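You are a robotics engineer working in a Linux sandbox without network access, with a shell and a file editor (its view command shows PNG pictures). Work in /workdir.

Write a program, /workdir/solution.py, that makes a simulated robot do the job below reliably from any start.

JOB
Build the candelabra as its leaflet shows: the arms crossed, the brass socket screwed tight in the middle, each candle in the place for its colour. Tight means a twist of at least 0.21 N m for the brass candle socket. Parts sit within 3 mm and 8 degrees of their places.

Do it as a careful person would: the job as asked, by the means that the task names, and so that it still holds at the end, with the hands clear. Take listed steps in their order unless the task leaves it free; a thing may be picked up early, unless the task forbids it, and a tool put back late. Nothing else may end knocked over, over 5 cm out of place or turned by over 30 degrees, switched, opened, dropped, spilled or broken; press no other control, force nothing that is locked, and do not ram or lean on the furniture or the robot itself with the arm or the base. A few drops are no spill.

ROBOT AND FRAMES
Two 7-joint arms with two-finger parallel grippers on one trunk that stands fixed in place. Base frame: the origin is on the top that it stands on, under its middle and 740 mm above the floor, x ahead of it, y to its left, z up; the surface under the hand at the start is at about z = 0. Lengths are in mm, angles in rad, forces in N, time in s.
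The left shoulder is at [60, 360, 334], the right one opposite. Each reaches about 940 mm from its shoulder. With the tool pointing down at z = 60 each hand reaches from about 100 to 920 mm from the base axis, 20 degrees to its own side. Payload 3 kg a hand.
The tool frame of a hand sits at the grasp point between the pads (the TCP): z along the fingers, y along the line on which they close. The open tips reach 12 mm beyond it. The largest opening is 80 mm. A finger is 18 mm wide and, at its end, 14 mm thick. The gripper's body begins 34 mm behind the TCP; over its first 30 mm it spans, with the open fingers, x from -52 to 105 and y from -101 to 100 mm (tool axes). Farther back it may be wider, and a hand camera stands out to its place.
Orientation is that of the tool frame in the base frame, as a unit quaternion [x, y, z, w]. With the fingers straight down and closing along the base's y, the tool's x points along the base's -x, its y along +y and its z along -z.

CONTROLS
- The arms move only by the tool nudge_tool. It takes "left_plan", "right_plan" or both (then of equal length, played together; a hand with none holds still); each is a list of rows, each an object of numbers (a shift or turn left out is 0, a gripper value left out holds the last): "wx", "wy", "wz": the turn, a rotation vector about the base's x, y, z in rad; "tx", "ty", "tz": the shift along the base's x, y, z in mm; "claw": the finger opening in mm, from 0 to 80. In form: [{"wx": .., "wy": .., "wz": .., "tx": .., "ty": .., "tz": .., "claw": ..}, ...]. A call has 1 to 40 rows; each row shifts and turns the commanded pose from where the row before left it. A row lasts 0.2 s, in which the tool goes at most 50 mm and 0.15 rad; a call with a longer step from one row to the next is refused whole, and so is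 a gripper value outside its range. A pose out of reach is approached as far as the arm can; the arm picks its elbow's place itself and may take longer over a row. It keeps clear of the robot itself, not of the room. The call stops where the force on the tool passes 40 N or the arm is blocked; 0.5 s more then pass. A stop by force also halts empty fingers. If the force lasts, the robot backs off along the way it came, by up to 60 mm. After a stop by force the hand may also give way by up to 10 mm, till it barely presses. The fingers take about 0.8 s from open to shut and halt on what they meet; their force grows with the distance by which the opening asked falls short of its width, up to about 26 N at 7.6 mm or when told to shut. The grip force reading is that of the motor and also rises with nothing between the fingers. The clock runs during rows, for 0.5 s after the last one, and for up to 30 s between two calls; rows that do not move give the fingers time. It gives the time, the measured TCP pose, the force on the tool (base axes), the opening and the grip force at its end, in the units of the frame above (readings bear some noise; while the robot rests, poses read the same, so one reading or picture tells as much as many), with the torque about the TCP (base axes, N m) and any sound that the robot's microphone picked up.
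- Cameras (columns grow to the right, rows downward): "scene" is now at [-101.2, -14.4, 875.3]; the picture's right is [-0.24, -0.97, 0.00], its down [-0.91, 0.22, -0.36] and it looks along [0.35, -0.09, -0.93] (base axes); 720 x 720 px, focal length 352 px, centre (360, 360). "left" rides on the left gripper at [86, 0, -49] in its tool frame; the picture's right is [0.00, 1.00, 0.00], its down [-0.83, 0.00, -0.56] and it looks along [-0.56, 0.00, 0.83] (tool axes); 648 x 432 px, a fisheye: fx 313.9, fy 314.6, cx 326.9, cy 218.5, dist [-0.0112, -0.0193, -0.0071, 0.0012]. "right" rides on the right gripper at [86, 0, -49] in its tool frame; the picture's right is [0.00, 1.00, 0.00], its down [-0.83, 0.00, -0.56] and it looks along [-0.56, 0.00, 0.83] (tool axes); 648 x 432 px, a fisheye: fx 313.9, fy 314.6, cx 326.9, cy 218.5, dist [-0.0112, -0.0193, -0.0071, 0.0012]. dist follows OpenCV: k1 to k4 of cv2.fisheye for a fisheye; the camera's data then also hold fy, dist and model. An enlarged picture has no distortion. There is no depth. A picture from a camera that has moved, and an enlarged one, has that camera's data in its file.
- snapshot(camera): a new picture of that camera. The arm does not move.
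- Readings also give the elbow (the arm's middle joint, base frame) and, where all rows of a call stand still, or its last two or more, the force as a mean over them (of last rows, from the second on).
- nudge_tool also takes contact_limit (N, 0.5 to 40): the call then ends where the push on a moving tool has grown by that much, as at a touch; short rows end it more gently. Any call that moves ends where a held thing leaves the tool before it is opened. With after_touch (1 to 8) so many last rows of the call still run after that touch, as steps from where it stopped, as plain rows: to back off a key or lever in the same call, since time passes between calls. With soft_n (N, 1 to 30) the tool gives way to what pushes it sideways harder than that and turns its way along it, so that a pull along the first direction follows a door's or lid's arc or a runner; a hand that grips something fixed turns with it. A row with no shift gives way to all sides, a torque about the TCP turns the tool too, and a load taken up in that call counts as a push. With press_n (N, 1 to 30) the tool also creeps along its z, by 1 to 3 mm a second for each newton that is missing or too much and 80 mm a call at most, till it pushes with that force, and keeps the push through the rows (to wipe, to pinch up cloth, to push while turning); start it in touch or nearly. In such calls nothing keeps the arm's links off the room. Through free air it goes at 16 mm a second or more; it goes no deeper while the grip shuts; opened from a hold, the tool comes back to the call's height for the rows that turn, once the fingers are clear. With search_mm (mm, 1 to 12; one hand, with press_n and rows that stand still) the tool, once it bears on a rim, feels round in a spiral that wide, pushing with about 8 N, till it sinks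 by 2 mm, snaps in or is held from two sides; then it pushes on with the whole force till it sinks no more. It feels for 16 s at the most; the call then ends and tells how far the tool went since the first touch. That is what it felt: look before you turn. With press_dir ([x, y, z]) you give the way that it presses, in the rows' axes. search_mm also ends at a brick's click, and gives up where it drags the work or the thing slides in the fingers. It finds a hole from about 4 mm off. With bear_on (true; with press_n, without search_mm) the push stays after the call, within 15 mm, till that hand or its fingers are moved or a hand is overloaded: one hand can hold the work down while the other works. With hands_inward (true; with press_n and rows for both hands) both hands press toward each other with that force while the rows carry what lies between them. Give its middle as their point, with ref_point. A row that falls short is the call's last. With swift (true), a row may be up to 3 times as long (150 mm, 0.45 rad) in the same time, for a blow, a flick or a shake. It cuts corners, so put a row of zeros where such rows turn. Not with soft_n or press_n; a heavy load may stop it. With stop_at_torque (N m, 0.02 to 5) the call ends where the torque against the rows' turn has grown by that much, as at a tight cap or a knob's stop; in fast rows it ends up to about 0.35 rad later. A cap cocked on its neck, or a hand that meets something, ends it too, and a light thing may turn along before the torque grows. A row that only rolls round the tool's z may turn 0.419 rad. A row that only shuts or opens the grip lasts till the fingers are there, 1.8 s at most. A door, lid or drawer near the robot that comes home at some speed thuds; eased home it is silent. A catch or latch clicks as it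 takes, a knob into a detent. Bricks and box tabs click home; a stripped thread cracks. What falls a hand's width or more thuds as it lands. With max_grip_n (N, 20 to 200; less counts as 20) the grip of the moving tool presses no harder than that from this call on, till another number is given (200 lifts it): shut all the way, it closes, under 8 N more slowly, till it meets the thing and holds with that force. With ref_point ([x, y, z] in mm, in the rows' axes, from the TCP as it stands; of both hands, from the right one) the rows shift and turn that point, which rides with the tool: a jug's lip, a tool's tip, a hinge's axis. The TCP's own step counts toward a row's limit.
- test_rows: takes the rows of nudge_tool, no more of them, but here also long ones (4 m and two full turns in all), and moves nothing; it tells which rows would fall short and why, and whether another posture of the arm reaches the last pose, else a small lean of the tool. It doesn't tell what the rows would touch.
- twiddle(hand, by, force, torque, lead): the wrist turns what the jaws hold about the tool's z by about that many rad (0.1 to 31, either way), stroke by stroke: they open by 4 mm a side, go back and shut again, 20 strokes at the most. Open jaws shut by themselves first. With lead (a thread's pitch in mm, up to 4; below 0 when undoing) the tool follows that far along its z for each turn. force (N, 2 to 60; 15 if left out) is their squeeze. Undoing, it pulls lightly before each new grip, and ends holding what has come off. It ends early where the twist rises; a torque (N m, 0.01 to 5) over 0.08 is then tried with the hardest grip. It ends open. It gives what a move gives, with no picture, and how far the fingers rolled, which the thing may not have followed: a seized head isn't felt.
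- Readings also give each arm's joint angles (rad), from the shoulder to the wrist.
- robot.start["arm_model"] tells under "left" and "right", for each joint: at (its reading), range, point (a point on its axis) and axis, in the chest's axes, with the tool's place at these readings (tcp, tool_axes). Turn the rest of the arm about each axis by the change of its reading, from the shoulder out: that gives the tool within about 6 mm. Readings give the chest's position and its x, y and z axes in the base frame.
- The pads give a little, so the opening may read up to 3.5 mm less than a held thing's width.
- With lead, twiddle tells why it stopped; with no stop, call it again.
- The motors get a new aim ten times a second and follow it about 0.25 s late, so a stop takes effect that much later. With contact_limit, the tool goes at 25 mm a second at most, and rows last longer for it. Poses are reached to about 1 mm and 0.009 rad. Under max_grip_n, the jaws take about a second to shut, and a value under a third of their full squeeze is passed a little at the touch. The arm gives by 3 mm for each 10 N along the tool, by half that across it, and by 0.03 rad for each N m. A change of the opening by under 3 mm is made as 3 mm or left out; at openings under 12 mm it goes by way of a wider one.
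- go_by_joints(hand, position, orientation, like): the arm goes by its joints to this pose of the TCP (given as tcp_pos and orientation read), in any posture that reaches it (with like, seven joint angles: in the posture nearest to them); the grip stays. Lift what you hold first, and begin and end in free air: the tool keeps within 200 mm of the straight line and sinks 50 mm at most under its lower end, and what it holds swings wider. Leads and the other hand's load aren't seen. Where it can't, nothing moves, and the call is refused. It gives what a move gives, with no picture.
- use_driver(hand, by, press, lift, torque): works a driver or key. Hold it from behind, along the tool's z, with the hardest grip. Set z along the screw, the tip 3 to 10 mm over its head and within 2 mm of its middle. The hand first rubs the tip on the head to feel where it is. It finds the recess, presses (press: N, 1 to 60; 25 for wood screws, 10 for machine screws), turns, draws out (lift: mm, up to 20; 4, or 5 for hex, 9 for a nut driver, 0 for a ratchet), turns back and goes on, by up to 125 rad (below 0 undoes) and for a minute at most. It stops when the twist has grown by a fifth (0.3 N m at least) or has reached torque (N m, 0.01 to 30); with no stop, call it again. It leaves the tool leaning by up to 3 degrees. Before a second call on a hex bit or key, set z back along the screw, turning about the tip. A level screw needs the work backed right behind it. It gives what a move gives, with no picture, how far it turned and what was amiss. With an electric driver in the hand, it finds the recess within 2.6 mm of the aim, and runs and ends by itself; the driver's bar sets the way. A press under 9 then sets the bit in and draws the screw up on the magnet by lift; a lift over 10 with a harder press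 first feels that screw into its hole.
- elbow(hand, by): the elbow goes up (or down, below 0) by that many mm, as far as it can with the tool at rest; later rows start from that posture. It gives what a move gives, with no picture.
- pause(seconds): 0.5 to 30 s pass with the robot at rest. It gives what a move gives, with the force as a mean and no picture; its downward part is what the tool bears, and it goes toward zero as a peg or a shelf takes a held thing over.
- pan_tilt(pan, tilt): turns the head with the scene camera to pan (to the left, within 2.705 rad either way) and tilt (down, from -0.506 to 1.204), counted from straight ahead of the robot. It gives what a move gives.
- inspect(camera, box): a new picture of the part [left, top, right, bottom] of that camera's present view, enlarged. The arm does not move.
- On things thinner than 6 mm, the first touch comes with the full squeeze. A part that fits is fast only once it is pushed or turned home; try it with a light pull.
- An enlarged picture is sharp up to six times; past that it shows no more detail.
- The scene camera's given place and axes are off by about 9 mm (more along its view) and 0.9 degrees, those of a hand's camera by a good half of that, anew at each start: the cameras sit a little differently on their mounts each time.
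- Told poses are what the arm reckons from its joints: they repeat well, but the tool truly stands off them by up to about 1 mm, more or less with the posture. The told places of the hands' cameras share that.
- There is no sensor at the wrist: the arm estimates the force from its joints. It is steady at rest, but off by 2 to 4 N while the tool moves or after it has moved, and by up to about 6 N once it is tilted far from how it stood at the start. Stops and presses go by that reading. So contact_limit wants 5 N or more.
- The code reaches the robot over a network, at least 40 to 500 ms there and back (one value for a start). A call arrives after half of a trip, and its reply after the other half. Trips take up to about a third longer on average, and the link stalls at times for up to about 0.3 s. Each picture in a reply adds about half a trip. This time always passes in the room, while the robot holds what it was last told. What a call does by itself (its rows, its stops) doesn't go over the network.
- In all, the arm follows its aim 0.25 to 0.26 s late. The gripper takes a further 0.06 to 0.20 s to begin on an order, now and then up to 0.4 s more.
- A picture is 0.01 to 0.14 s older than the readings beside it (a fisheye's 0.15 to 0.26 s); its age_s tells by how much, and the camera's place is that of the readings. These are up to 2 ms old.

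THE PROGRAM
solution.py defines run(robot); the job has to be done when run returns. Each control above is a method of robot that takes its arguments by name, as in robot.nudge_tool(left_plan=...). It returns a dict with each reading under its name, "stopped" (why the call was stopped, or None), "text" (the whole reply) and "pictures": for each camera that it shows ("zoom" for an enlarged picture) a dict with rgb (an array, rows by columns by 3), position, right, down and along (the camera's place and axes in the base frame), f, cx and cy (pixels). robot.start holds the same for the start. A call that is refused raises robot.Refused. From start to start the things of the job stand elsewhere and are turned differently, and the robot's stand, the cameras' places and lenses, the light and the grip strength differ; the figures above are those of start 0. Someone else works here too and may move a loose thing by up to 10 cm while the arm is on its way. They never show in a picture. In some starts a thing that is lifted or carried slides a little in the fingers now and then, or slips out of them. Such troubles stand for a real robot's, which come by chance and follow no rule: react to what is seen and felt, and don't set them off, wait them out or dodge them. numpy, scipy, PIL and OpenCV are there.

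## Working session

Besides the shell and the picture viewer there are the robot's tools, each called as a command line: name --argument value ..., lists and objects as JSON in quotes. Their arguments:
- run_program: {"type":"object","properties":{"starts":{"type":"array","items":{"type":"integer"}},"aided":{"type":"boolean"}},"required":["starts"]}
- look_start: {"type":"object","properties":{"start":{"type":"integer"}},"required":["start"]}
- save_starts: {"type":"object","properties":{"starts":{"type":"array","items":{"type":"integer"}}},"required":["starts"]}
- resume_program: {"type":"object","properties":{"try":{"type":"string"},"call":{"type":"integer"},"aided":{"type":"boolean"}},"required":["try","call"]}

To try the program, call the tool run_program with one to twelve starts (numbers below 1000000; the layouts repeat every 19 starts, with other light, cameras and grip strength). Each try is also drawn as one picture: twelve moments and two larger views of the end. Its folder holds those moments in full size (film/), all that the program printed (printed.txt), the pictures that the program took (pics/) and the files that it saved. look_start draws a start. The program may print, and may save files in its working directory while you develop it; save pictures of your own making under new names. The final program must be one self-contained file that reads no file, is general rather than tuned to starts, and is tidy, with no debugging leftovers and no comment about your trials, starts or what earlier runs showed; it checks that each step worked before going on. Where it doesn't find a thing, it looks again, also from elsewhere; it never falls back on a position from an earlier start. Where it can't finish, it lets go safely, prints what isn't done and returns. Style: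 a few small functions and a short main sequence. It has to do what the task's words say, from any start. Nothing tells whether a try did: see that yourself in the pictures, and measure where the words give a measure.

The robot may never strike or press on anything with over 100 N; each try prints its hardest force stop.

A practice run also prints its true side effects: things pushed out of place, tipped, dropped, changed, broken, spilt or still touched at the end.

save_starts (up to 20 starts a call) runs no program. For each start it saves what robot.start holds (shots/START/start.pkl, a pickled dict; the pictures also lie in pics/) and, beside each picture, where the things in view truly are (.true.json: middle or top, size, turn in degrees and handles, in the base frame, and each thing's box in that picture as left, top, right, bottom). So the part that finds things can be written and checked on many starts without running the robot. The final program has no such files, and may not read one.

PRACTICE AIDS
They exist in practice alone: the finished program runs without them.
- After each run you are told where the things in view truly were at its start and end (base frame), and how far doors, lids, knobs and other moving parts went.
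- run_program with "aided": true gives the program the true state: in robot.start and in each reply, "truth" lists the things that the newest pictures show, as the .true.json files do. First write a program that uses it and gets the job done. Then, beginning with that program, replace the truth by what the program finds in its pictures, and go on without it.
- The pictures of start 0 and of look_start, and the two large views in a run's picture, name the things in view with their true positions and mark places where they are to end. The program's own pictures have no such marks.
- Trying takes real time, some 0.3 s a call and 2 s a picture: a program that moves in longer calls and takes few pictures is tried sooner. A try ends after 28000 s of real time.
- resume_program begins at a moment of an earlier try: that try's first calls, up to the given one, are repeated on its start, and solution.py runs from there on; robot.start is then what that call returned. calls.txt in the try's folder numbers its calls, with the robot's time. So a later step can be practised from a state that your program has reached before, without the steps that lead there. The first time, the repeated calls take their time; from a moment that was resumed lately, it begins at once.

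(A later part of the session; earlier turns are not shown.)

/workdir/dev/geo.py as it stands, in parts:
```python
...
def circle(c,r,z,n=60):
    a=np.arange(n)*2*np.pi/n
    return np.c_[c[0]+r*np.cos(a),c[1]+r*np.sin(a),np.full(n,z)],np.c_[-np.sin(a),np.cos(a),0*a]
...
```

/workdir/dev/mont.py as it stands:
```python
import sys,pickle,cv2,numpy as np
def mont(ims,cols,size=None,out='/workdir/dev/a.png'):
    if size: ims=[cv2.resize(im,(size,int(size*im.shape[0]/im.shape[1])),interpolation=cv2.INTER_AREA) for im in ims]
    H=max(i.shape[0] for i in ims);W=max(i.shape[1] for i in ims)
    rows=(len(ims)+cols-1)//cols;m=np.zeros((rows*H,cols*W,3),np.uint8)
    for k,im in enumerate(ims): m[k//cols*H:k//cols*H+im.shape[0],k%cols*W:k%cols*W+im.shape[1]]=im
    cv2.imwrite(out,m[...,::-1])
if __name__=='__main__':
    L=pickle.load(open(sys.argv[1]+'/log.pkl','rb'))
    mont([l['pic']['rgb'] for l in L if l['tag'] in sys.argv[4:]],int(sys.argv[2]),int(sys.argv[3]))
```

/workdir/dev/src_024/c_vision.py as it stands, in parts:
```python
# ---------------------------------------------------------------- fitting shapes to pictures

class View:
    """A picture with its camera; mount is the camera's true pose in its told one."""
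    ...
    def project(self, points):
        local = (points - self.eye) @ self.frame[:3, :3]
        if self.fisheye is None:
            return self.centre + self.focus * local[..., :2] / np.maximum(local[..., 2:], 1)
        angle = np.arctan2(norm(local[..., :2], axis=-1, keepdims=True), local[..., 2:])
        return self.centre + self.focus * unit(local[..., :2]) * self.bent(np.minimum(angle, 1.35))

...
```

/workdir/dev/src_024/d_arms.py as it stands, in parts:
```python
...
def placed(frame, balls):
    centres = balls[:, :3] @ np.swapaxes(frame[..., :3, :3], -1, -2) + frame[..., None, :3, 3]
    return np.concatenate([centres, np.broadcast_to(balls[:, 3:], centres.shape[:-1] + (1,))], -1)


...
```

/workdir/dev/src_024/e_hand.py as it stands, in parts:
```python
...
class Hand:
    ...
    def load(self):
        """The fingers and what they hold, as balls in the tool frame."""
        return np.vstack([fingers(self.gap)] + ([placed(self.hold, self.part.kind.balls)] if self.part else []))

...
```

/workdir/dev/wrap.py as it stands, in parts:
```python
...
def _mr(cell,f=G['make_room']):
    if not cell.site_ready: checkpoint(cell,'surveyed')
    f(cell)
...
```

View /workdir/dev/a.png

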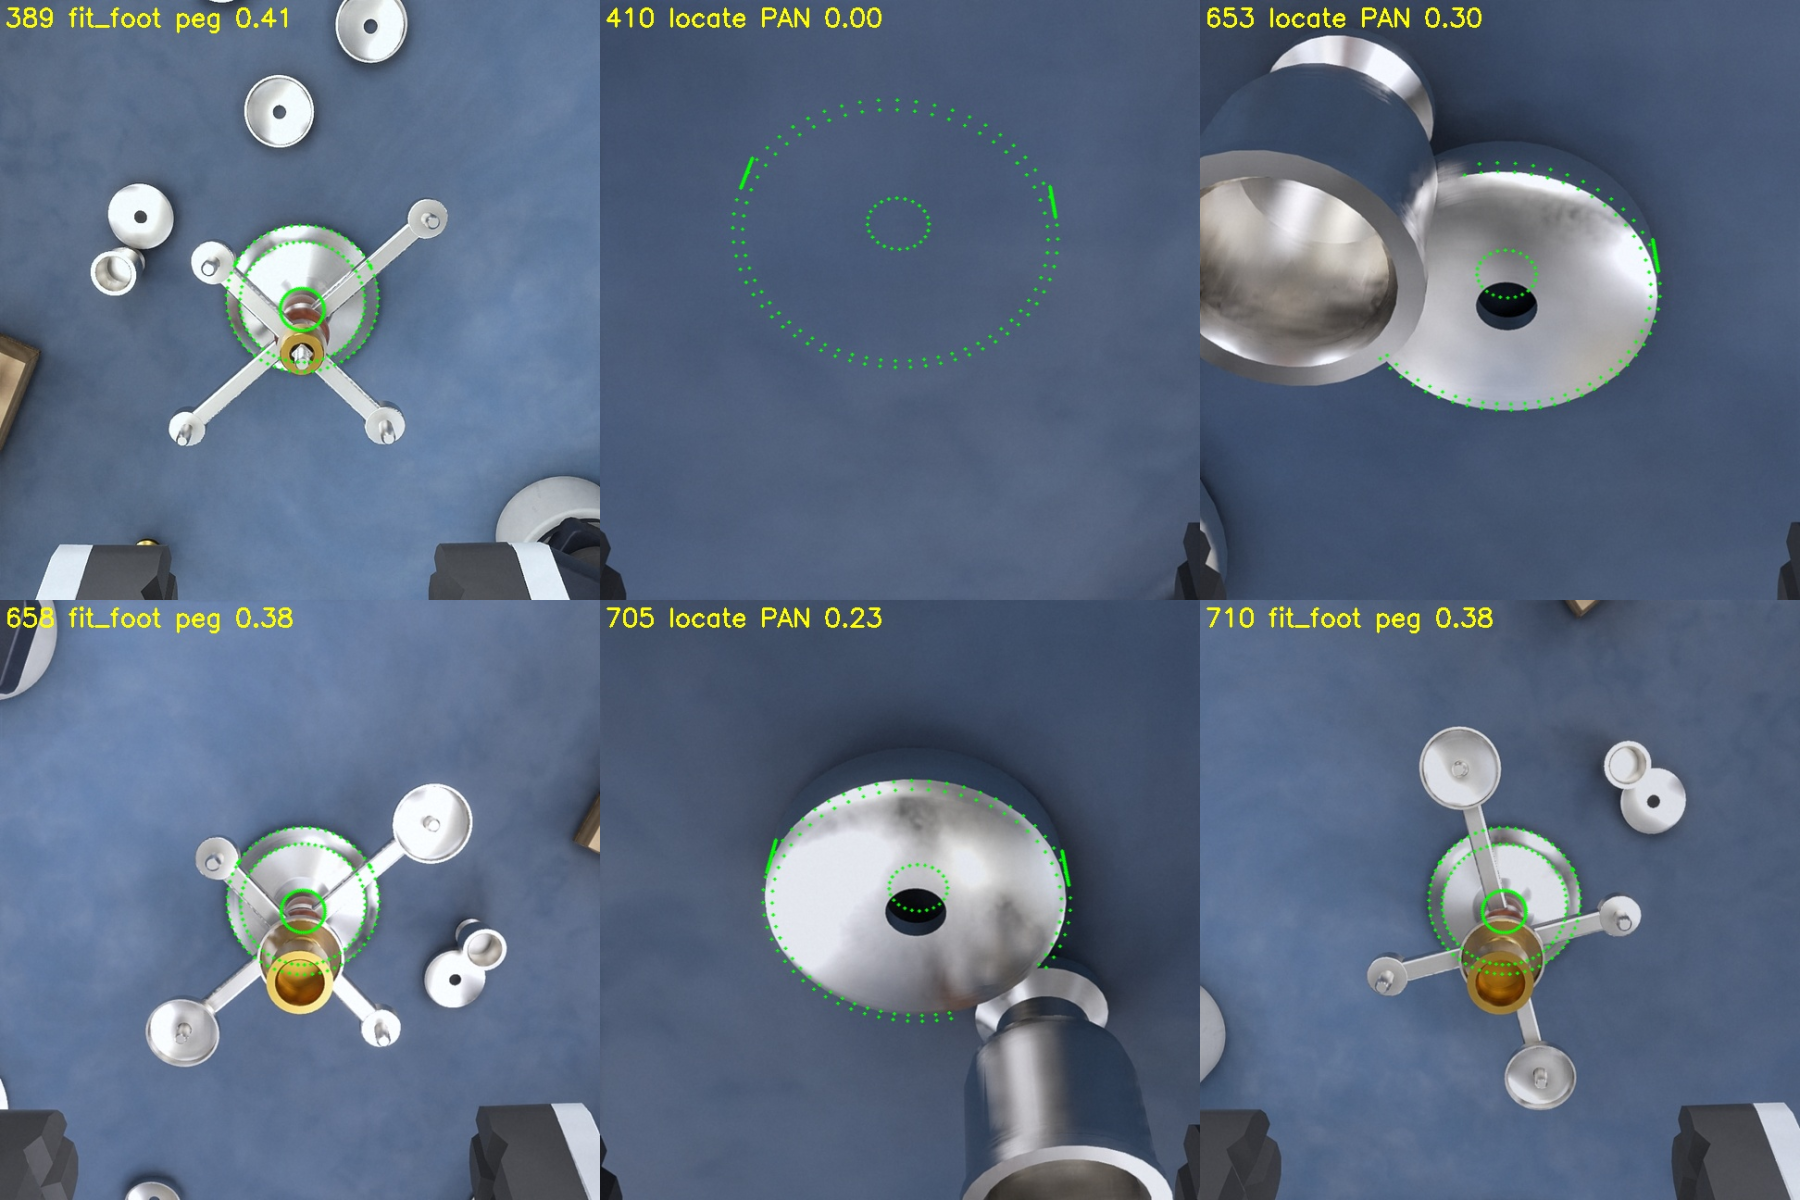

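```bash
cd /workdir/dev; ./w 024_start131 84 89 260; echo; ./w 024_start131 186 194 200;  ./w 024_start131 228 238 260; echo; ./w 024_start131 780 787 260; grep -n "STOPPED" ../runs/024_start131/log.txt | grep -v contact | cut -c1-60; echo; ./w 024_start128 124 131 260; ./w 024_start128 150 160 260; echo;  ./w 024_start122 590 597 260
```

```text
84 go_by r [370.72 -794.5 584.69] -> [370.6 -794.6 584.6] F [-1.1 0.8 1.1] gap 80.0 0.1 q [-0.93 -0.5 -0.02 2.35 -0.03 0.3 0.02] 
86 go_by l [452.05 589.06 215.89] -> [452.1 588.7 215.8] F [1.7 2.4 0.2] gap 80.0 0.1 q [-0.99 -0.11 0.53 2.52 -0.32 0.74 0.05] 
87 go_by l [314.89 387.9 93.6] -> [314.3 387.4 93.6] F [1.4 3.7 1.5] gap 80.0 0.1 q [-1.03 0.26 1.07 2.68 -0.58 1.18 0.06] 
88 go_by l [156.06 -65.14 183.0] -> [341.7 203.2 106.1] F [1.1 0.5 2.4] gap 80.0 0.0 q [-0.8 0.29 1.33 2.64 -0.56 1. -0.12] STOPPED stopped: the force on the tool passed its limit at 40 N (the readings are from after the stop); the commanded pose is now the me
88 PRINT Setback: the left arm did not get through
88 RECOVER 
88 CHECKPOINT 88 recover

188 TAKE right round bead cost 0.4 at [186.03 184.96] -> [450. 0. 0.]
189 r claw=49.0 -> [190.7 -79.7 73.3] F [0.1 -0.6 -0.1] gap 48.8 0.1 stops so far: 1 the hardest at 40 N
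190 go_by r [186.03 184.96 248.0] -> [185.9 184.9 247.7] F [0.1 0.8 1.6] gap 48.8 0.1 q [1.38 0.13 -0.04 2.13 0.01 0.88 -0.23] stops so far: 1 the hardest at 40 N
191 go_by r [186.03 184.96 68.0] -> [186.1 185.0 68.2] F [-2.3 1.7 0.8] gap 48.8 0.1 q [1.3 0.48 0.04 2.17 -0.04 0.49 -0.2] stops so far: 1 the hardest at 40 N
193 fit locate ROUND_BEAD [173.43 172.36 -0.] moved [-12.6 -12.6 -0.] seen 0.00
193 PRINT Setback: the round bead is not where it was
193 RECOVER 
193 CHECKPOINT 193 recover
230 TAKE right round bead cost 6.6 at [127.17 250.76] -> [430. 0. 0.]
231 go_by r [532.58 -534.96 417.65] -> [532.7 -534.7 417.7] F [-0.4 0.3 0.6] gap 48.8 0.0 q [-0.43 -0.42 0.07 2.46 -0.02 0.58 -0.04] stops so far: 1 the hardest at 40 N
232 go_by r [256.09 -156.86 113.0] -> [256.0 -156.8 112.8] F [-1.3 1.7 1.1] gap 48.8 0.1 q [0.41 -0.06 0.69 2.84 -0.75 0.91 -0.93] stops so far: 1 the hardest at 40 N
233 go_by r [186.03 184.96 248.0] -> [185.8 185.8 248.5] F [0.7 0.5 -0.4] gap 48.8 0.0 q [1.3 0.13 0.04 2.13 -0.01 0.88 -0.22] stops so far: 1 the hardest at 40 N
234 go_by r [127.89 249.52 67.63] -> [127.6 249.5 67.8] F [1.8 0.2 0.5] gap 48.8 0.0 q [0.83 0.68 0.6 2.2 0.13 0.01 -0.97] stops so far: 1 the hardest at 40 N
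236 fit locate ROUND_BEAD [126.7 252.66 0.7] moved [-0.47 1.9 0.7] seen 0.65
237 r by=[-0.47 1.9 -27.3] -> [127.9 251.0 45.7] F [-0.7 -0.9 -1.0] gap 48.8 0.0 right hand out of reach approached as far as the arm can: row 2 (row 2: the arm would meet the robot's body; short by 5.0 mm and 0.0 rad) / stops so far: 1 the hardest at 40 N
237 PRINT Setback: the fingers did not get around the round bead
237 RECOVER 
237 CHECKPOINT 237 recover
238 r by=[0. 0. 21.93] -> [127.1 250.7 67.6] F [-0.3 1.3 0.7] gap 48.8 0.0 stops so far: 1 the hardest at 40 N

780 go_by r [242.78 -374.0 65.08] -> [242.7 -373.7 65.2] F [-2.2 -1.3 0.6] gap 44.0 26.5 q [0.67 0.19 -1.03 2.91 -2.35 -0.22 -0.35] stops so far: 1 the hardest at 40 N
781 go right {'position': [240.53 -376.23 75.57]} REFUSED it found no way there; nothing moved
782 r by=[-2.24 -2.23 10.5 -0.01 0.01 -0.] -> [240.9 -376.7 75.2] F [-0.5 -0.8 1.3] gap 44.0 26.6 stops so far: 1 the hardest at 40 N
783 go right {'position': [250.73 -372.15 108.89]} REFUSED it found no way there; nothing moved
784 go_by r [243.66 -376.33 90.29] -> [243.8 -376.2 90.1] F [0.8 -0.8 0.8] gap 44.0 26.9 q [1.23 0.26 -1.57 2.91 -2.37 -0.36 -0.3] stops so far: 1 the hardest at 40 N
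785 go right {'position': [250.73 -372.15 108.89]} REFUSED it found no way there; nothing moved
786 r by=[7.07 4.18 18.6 0.01 -0.03 0.] -> [243.8 -376.3 90.1] F [1.1 -0.6 0.6] gap 44.0 26.9 right hand out of reach approached as far as the arm can: row 1 (row 1: the arm would meet the robot's body; short by 9.0 mm and 0.017 rad) / stops so far: 1 the hard
786 PRINT Setback: the right arm did not get through
786 RECOVER 
786 CHECKPOINT 786 recover
60:  88  122.0| go_by l position=[156.06, -65.14, 183.0] -> 
549: 608 1021.7| nudge r stop_at_torque=0.26 rows=33 by=[ 0.
592: 651 1121.7| nudge r stop_at_torque=0.26 rows=33 by=[ 0.

124 l claw=44.0 -> [355.5 222.4 369.7] F [-2.1 1.0 1.9] gap 44.0 0.0 
125 go_by l [466.48 133.4 273.41] -> [466.3 134.5 273.3] F [-0.3 0.8 3.2] gap 44.0 0.0 q [0.14 -0.3 0.47 2.65 -1.16 0.55 -1.19] 
126 go_by l [124.27 143.35 131.65] -> [125.0 143.0 131.3] F [-1.1 -0.4 1.1] gap 44.0 0.1 q [-0.14 -0.1 0.93 2.88 -2.32 -0.46 -2.36] 
127 go left {'position': [36.27 143.35 65.65]} REFUSED it found no way there; nothing moved
128 go_by l [82.87 149.09 96.42] -> [83.1 148.6 96.7] F [0.2 0.8 0.4] gap 44.0 0.0 q [-0.01 0.07 1.02 2.88 -2.52 -0.25 -1.98] 
129 go left {'position': [36.27 143.35 65.65]} REFUSED it found no way there; nothing moved
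130 l by=[-46.6 -5.74 -30.77 -0.05 0.02 0.] -> [67.8 147.7 84.9] F [-0.1 -0.3 2.9] gap 44.0 0.1 left hand out of reach approached as far as the arm can: row 1 (row 1: the arm would meet the robot's body; short by 8.0 mm and 0.0 rad)
130 PRINT Setback: the left arm did not get through
130 RECOVER 
130 CHECKPOINT 130 recover
150 go left {'position': [36.66 143.44 65.65]} REFUSED it found no way there; nothing moved
151 go_by l [235.54 32.08 96.45] -> [235.3 31.9 96.6] F [-1.4 -0.9 1.4] gap 44.0 0.0 q [0.34 0.06 0.69 2.76 -2.05 0.36 1.18] 
152 go left {'position': [36.66 143.44 65.65]} REFUSED it found no way there; nothing moved
153 go_by l [121.64 67.98 68.3] -> [121.4 68.5 68.5] F [-0.9 -1.1 -0.6] gap 44.0 0.0 q [0.2 0.17 0.93 2.82 -2.39 0.18 1.37] 
154 go left {'position': [36.66 143.44 65.65]} REFUSED it found no way there; nothing moved
155 l by=[-84.98 75.46 -2.65 0.13 0.25 -0.3] -> [42.2 137.4 65.1] F [-0.9 -1.8 0.4] gap 44.0 0.0 left hand out of reach approached as far as the arm can: row 4 (row 4: the arm would meet the robot's body; short by 8.0 mm and 0.035 rad)
157 fit locate SHORT_ARM [37.26 142.95 0.11] yaw 0.521 moved [1.12 0.03 0.11] seen 0.53
158 l by=[1.12 0.03 -27.89] -> [44.0 137.4 37.3] F [-0.2 0.8 1.8] gap 44.0 0.0 
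159 l cl=10 by=[0. 0. -22.] -> [43.3 137.9 22.6] F [-0.2 -0.4 1.6] gap 44.0 0.1 STOPPED row 5: contact 
159 PRINT Setback: the fingers did not get around the short arm
159 RECOVER 
159 CHECKPOINT 159 recover
160 l by=[0. 0. 43.05] -> [43.3 137.9 65.6] F [-1.4 -0.1 1.5] gap 44.0 0.0 

590 go right {'position': [291.41 -603.47 169.25]} REFUSED it found no way there; nothing moved
591 r by=[21.23 25.35 20.3 0.13 0.02 -0.03] -> [290.6 -603.8 168.7] F [0.0 -0.4 -1.2] gap 45.1 32.7 
592 go right {'position': [298.52 -521.63 167.16]} REFUSED it found no way there; nothing moved
593 r by=[7.11 81.84 -2.09 0.34 0.08 0.13] -> [297.4 -531.3 166.5] F [-0.3 -1.4 -0.3] gap 45.1 32.5 right hand out of reach approached as far as the arm can: row 4 (row 4: joint 5 6 at its end (1 is at the shoulder); short by 10.0 mm and 0.052 rad)
594 go right {'position': [485.47 -404.23 326.33]} REFUSED it found no way there; nothing moved
595 go right {'position': [387.13 -524.86 249.16]} REFUSED it found no way there; nothing moved
596 r by=[88.62 -3.23 82. -0.15 0.04 0.25] -> [303.6 -533.2 171.2] F [-0.1 -0.7 -1.4] gap 45.1 33.0 right hand out of reach approached as far as the arm can: row 1 (row 1: joint 5 6 at its end (1 is at the shoulder); short by 20.0 mm and 0.052 rad)
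596 PRINT Setback: the right arm did not get through
596 RECOVER 
596 CHECKPOINT 596 recover
```

```bash
cd /workdir/dev; cat mock.py; cat ed.py; ls; ls ../shots | tr '\n' ' '
```

```text
"""kinematic dry run: python mock.py run_dir ..."""
import glob,sys,pickle,numpy as np
np.set_printoptions(suppress=True,precision=2,linewidth=170)
for f in sorted(glob.glob('/workdir/src/*.py')): exec(compile(open(f).read(),f,'exec'),globals())
import time,json,builtins
class Refused(Exception): pass
CORE=np.vstack([chain((0,-77.3,-54),(0,77.3,-54),17,13),[(76.5,0,-68.4,18)],chain((-33.9,-7,-51.7),(-33.9,7,-51.7),10,2)])
class Fake:
    Refused=Refused
    def __init__(s,k):
        s.start=pickle.load(open('/workdir/shots/%d/start.pkl'%(k%19),'rb'));s.t=0;s.n=0;s.oracle=0;s.hits=[];s.turned=0
        s.q={h:np.array(s.start[h+'_joint angles']) for h in SIDES};s.gap={h:80. for h in SIDES}
        s.tool={h:pose(s.start[h+'_tcp_pos'],Rotation.from_quat(s.start[h+'_orientation']).as_matrix()) for h in SIDES}
    def reply(s,stopped=None):
        s.n+=1;r=dict(stopped=stopped,text='')
        for h in SIDES: r.update({h+'_tcp_pos':s.tool[h][:3,3],h+'_orientation':Rotation.from_matrix(s.tool[h][:3,:3]).as_quat(),h+'_joint angles':s.q[h],h+'_ft_force':[0,0,0],h+'_wrist_torque':[0,0,0],h+'_finger_gap':s.gap[h]})
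        return r
    def check(s,h,tool,q,what):
        c=s.cell;hand=next(x for x in c.hands if x.side==h)
        body=np.vstack([forward(h,q)[1],placed(tool,PALM)])
        g=clearance(body,np.vstack([TABLE,c.things(hand.part,c.handled),c.other(hand).body()]))
        if g<0: s.hits.append((s.n,what,round(float(g)),tool[:3,3].round(),[p.kind.name for p in c.parts if clearance(body,p.balls())<0],int(clearance(body[:,None],np.vstack([TABLE,c.things(hand.part,c.handled),c.other(hand).body()])).argmin())))
    def go_by_joints(s,hand,position,orientation,like):
        like=np.array(like)
        for q in np.linspace(s.q[hand],like,8): s.check(hand,forward(hand,q)[0],q,'joints')
        s.t+=1.8+abs(like-s.q[hand]).max()*.9;s.q[hand]=like;s.tool[hand]=pose(position,Rotation.from_quat(orientation).as_matrix());return s.reply()
    def nudge_tool(s,left_plan=None,right_plan=None,**k):
        h='left' if left_plan else 'right';T=s.tool[h];stop=None
        for r in left_plan or right_plan:
            d=np.array([r.get(c,0) for c in('tx','ty','tz','wx','wy','wz')]);assert norm(d[:3])<=50 and norm(d[3:])<=.15,d
            T=pose(T[:3,3]+d[:3],turn(d[3:])@T[:3,:3]);s.t+=.2
            if 'claw' in r: s.gap[h]=r['claw'] or s.gripped(h);s.t+=.7
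            if 'stop_at_torque' in k:
                s.turned-=d[5]
                if s.turned>25: stop='torque';break
        qs=inverse(h,T)
        if not len(qs): s.hits.append((s.n,'unreachable',0))
        else:
            q=posture(h,T,np.vstack([TABLE,TRUNK]),s.q[h])[0]
            if q is None or abs(q-s.q[h]).max()>1 and 'stop_at_torque' not in k and abs(yaw_of(T@inv(s.tool[h])))<.3: s.hits.append((s.n,'jump',s.q[h].round(2),None if q is None else q.round(2)));q=qs[abs(qs-s.q[h]).max(1).argmin()]
            s.q[h]=q
        s.tool[h]=T;s.check(h,T,s.q[h],'nudge');s.t+=1;return s.reply(stop)
    def gripped(s,h):
        p=s.cell.handled;return (p.kind.height if abs(p.frame[:3,2]@s.tool[h][:3,1])>.7 else p.kind.width)-1
    def pause(s,seconds): s.t+=seconds+.5;return s.reply()
    def test_rows(s,left_plan=None,right_plan=None):
        s.oracle+=1;s.t+=.3;h='left' if left_plan else 'right';r=(left_plan or right_plan)[0];d=np.array([r[c] for c in('tx','ty','tz','wx','wy','wz')])
        T=s.tool[h];T=pose(T[:3,3]+d[:3],turn(d[3:])@T[:3,:3]);B=placed(T,CORE);B=B[B[:,2]<330]
        bad=len(B) and (cdist(B[:,:2],[(63.2,353.7),(63.2,-353.7)])-B[:,3:]).min()<107.8
        return dict(text='no clear posture' if bad else '')
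def locate(cell,hand,part): pass
def measure_peg(cell,hand,seat,yaw): hand.robot.t+=6;return upright(cell.place(seat)[:3,3],yaw)
def sighted(hand,kind,place): return place
def orient(cell):
    if not next(lookouts(cell,cell.foot.middle()),None): raise Setback('no lookout')
def track_foot(cell):
    if not next(vantages(cell,cell.ready_first(),lambda hand:[cell.foot.frame[:3,3]]),None): raise Setback('no vantage')
def survey(cell,kinds): cell.parts+=[p for p in cell.all if p not in cell.parts]
def prepare(cell):
    r=cell.hands[0].robot;r.cell=cell;rise(cell);cell.room=ST['room'];cell.all=[Part(globals()[n],f) for n,f,s in ST['parts']];survey(cell,0)
    n=ST['room'][:,3].argmax();cell.room=np.vstack([TRUNK,ST['room'][n]+(8+7*OLD,0,0,0),ST['room'][n+1:]])
_sa=set_aside
def set_aside(cell,part,*a):
    was=part.frame[:2,3];_sa(cell,part,*a);print('  aside',part.kind.name,was.round(),'->',part.frame[:2,3].round(),'lies' if part.lies() else '')
_tr=travel
def travel(cell,hand,q,goal=None):
    try: _tr(cell,hand,q,goal)
    except Setback: print('  travel failed',sys._getframe(1).f_code.co_name,hand.side,hand.tool[:3,3],hand.joints,q);raise
_dr=slide
def slide(cell,m,o): print("  drag",m.part.kind.name,m.part.frame[:2,3].round(),"->",m.goal[:2,3].round(),round(m.cost,1));_dr(cell,m,o);m.part.frame=m.goal;m.part.vetted=False
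def tighten(hand): return .3 if hand.robot.turned>25 else 0
_re=rehearse
def rehearse(cell,foot):
    c=_re(cell,foot);print('  rehearse',foot[:2,3].round(),round(yaw_of(foot),2),round(c,2));return c
_po=put_on
def put_on(cell,move,seat): _po(cell,move,seat);LOG.append('%s%.1f'%(move.hand.side[0],move.cost))
_ps=plan_stroke
def plan_stroke(cell,socket):
    m=_ps(cell,socket);print('  stroke',m and (m.hand.side,round(difference(socket.frame,m.goal)[5],2),round(m.cost,1)));return m
if __name__=='__main__':
    for a in sys.argv[1:]:
        k=int(a.split('start')[1]);paths=sorted(glob.glob('/workdir/runs/%s/ck/*.pkl'%a),key=lambda p:int(p.split('/')[-1][:-4]))
        ST=pickle.load(open(paths[-1] if a.startswith('012') else paths[0],'rb'));LOG=[];OLD=a<'016'
        print('==',a);r=Fake(k);t=time.process_time();run(r)
        print('  ',' '.join(LOG));print('   sim %d s, calls %d, oracle %d, cpu %d s'%(r.t,r.n,r.oracle,time.process_time()-t),'hits',*[h for h in r.hits if h[1]!='jump'][:8],sep='\n      ')
def sub(f,a,b):
    f='/workdir/src/'+f+'.py';s=open(f).read(); assert s.count(a)==1,(f,a,s.count(a)); open(f,'w').write(s.replace(a,b))
def cut(f,a,b,new):
    f='/workdir/src/'+f+'.py';s=open(f).read(); i=s.index(a); j=s.index(b,i) if b else len(s); open(f,'w').write(s[:i]+new+s[j:])
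__pycache__
a.png
b.png
ba1.py
ba2.py
brass.pkl
cal.py
dims.py
dry.py
e1.py
e2.py
e3.py
e4.py
e5.py
e6.py
e7.py
e8.py
ed.py
ex.py
feat.pkl
geo.py
inject.py
kin.py
load.py
m0.npy
m0.png
m1.npy
m1.png
m1.txt
m2.png
m2.txt
m3.png
mL0.npy
mR0.npy
mR1.npy
mR17.npy
mR4.npy
mock.py
mock_ed.py
mont.py
ovm.py
prof.py
prof2.py
prof3.py
rep.py
rep2.py
s
sol_019.py
src_015
src_017
src_019
src_022
src_023
src_024
t1.py
t10.py
t11.py
t12.py
t13.py
t14.py
t15.py
t16.py
t17.py
t18.py
t19.py
t2.py
t20.py
t21.py
t22.py
t23.py
t24.py
t25.py
t26.py
t3.py
t30.py
t31.py
t32.npy
t32.py
t33.py
t34.py
t35.py
t36.py
t37.py
t38.py
t39.py
t4.py
t40.py
t41.py
t42.py
t43.py
t44.py
t5.py
t6.py
t7.py
t8.py
t9.py
tr.py
v
w
wrap.py
0 1 10 11 12 13 14 15 16 17 18 2 3 4 5 6 7 8 9 
```

```bash
cd /workdir/dev; cat > t50.py <<'E'
from mock import *
import json
from mont import mont
ims=[]
CK={}
for d in sorted(glob.glob('/workdir/runs/02[2-4]_*')):
    p=sorted(glob.glob(d+'/ck/*.pkl'),key=lambda p:int(p.split('/')[-1][:-4]))
    for f in p:
        st=pickle.load(open(f,'rb'))
        if st['tag']=='surveyed': CK[int(d.split('start')[1])%19]=st;break
pickle.dump(CK,open('layouts.pkl','wb'));print(sorted(CK))
import mock
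for k in range(19):
    st=pickle.load(open('/workdir/shots/%d/start.pkl'%k,'rb'));v=View(st['pictures']['scene'],np.eye(4))
    X,Y=np.meshgrid(np.arange(900,-200,-4),np.arange(900,-1000,-4),indexing='ij');P=np.dstack([X,Y,0*X]).astype(float)
    im=cv2.remap(v.rgb,v.project(P).astype(np.float32),None,cv2.INTER_LINEAR).copy()
    px=lambda p:(int((900-p[1])/4),int((900-p[0])/4))
    if k in CK:
        for n,f,s in CK[k]['parts']:
            for b in placed(f,getattr(mock,n).balls): cv2.circle(im,px(b),int(b[3]/4),(255,255,0) if 'SOCKET' in n and 'SIL' in n else (0,255,0) if n=='PAN' else (255,0,0),1)
    cv2.putText(im,str(k),(5,25),0,.8,(255,255,255),2);ims.append(im)
mont(ims,4)
E
python t50.py
```

```text
[0, 1, 2, 3, 4, 5, 6, 7, 8, 9, 10, 11, 12, 13, 14, 15, 16, 17, 18]
```

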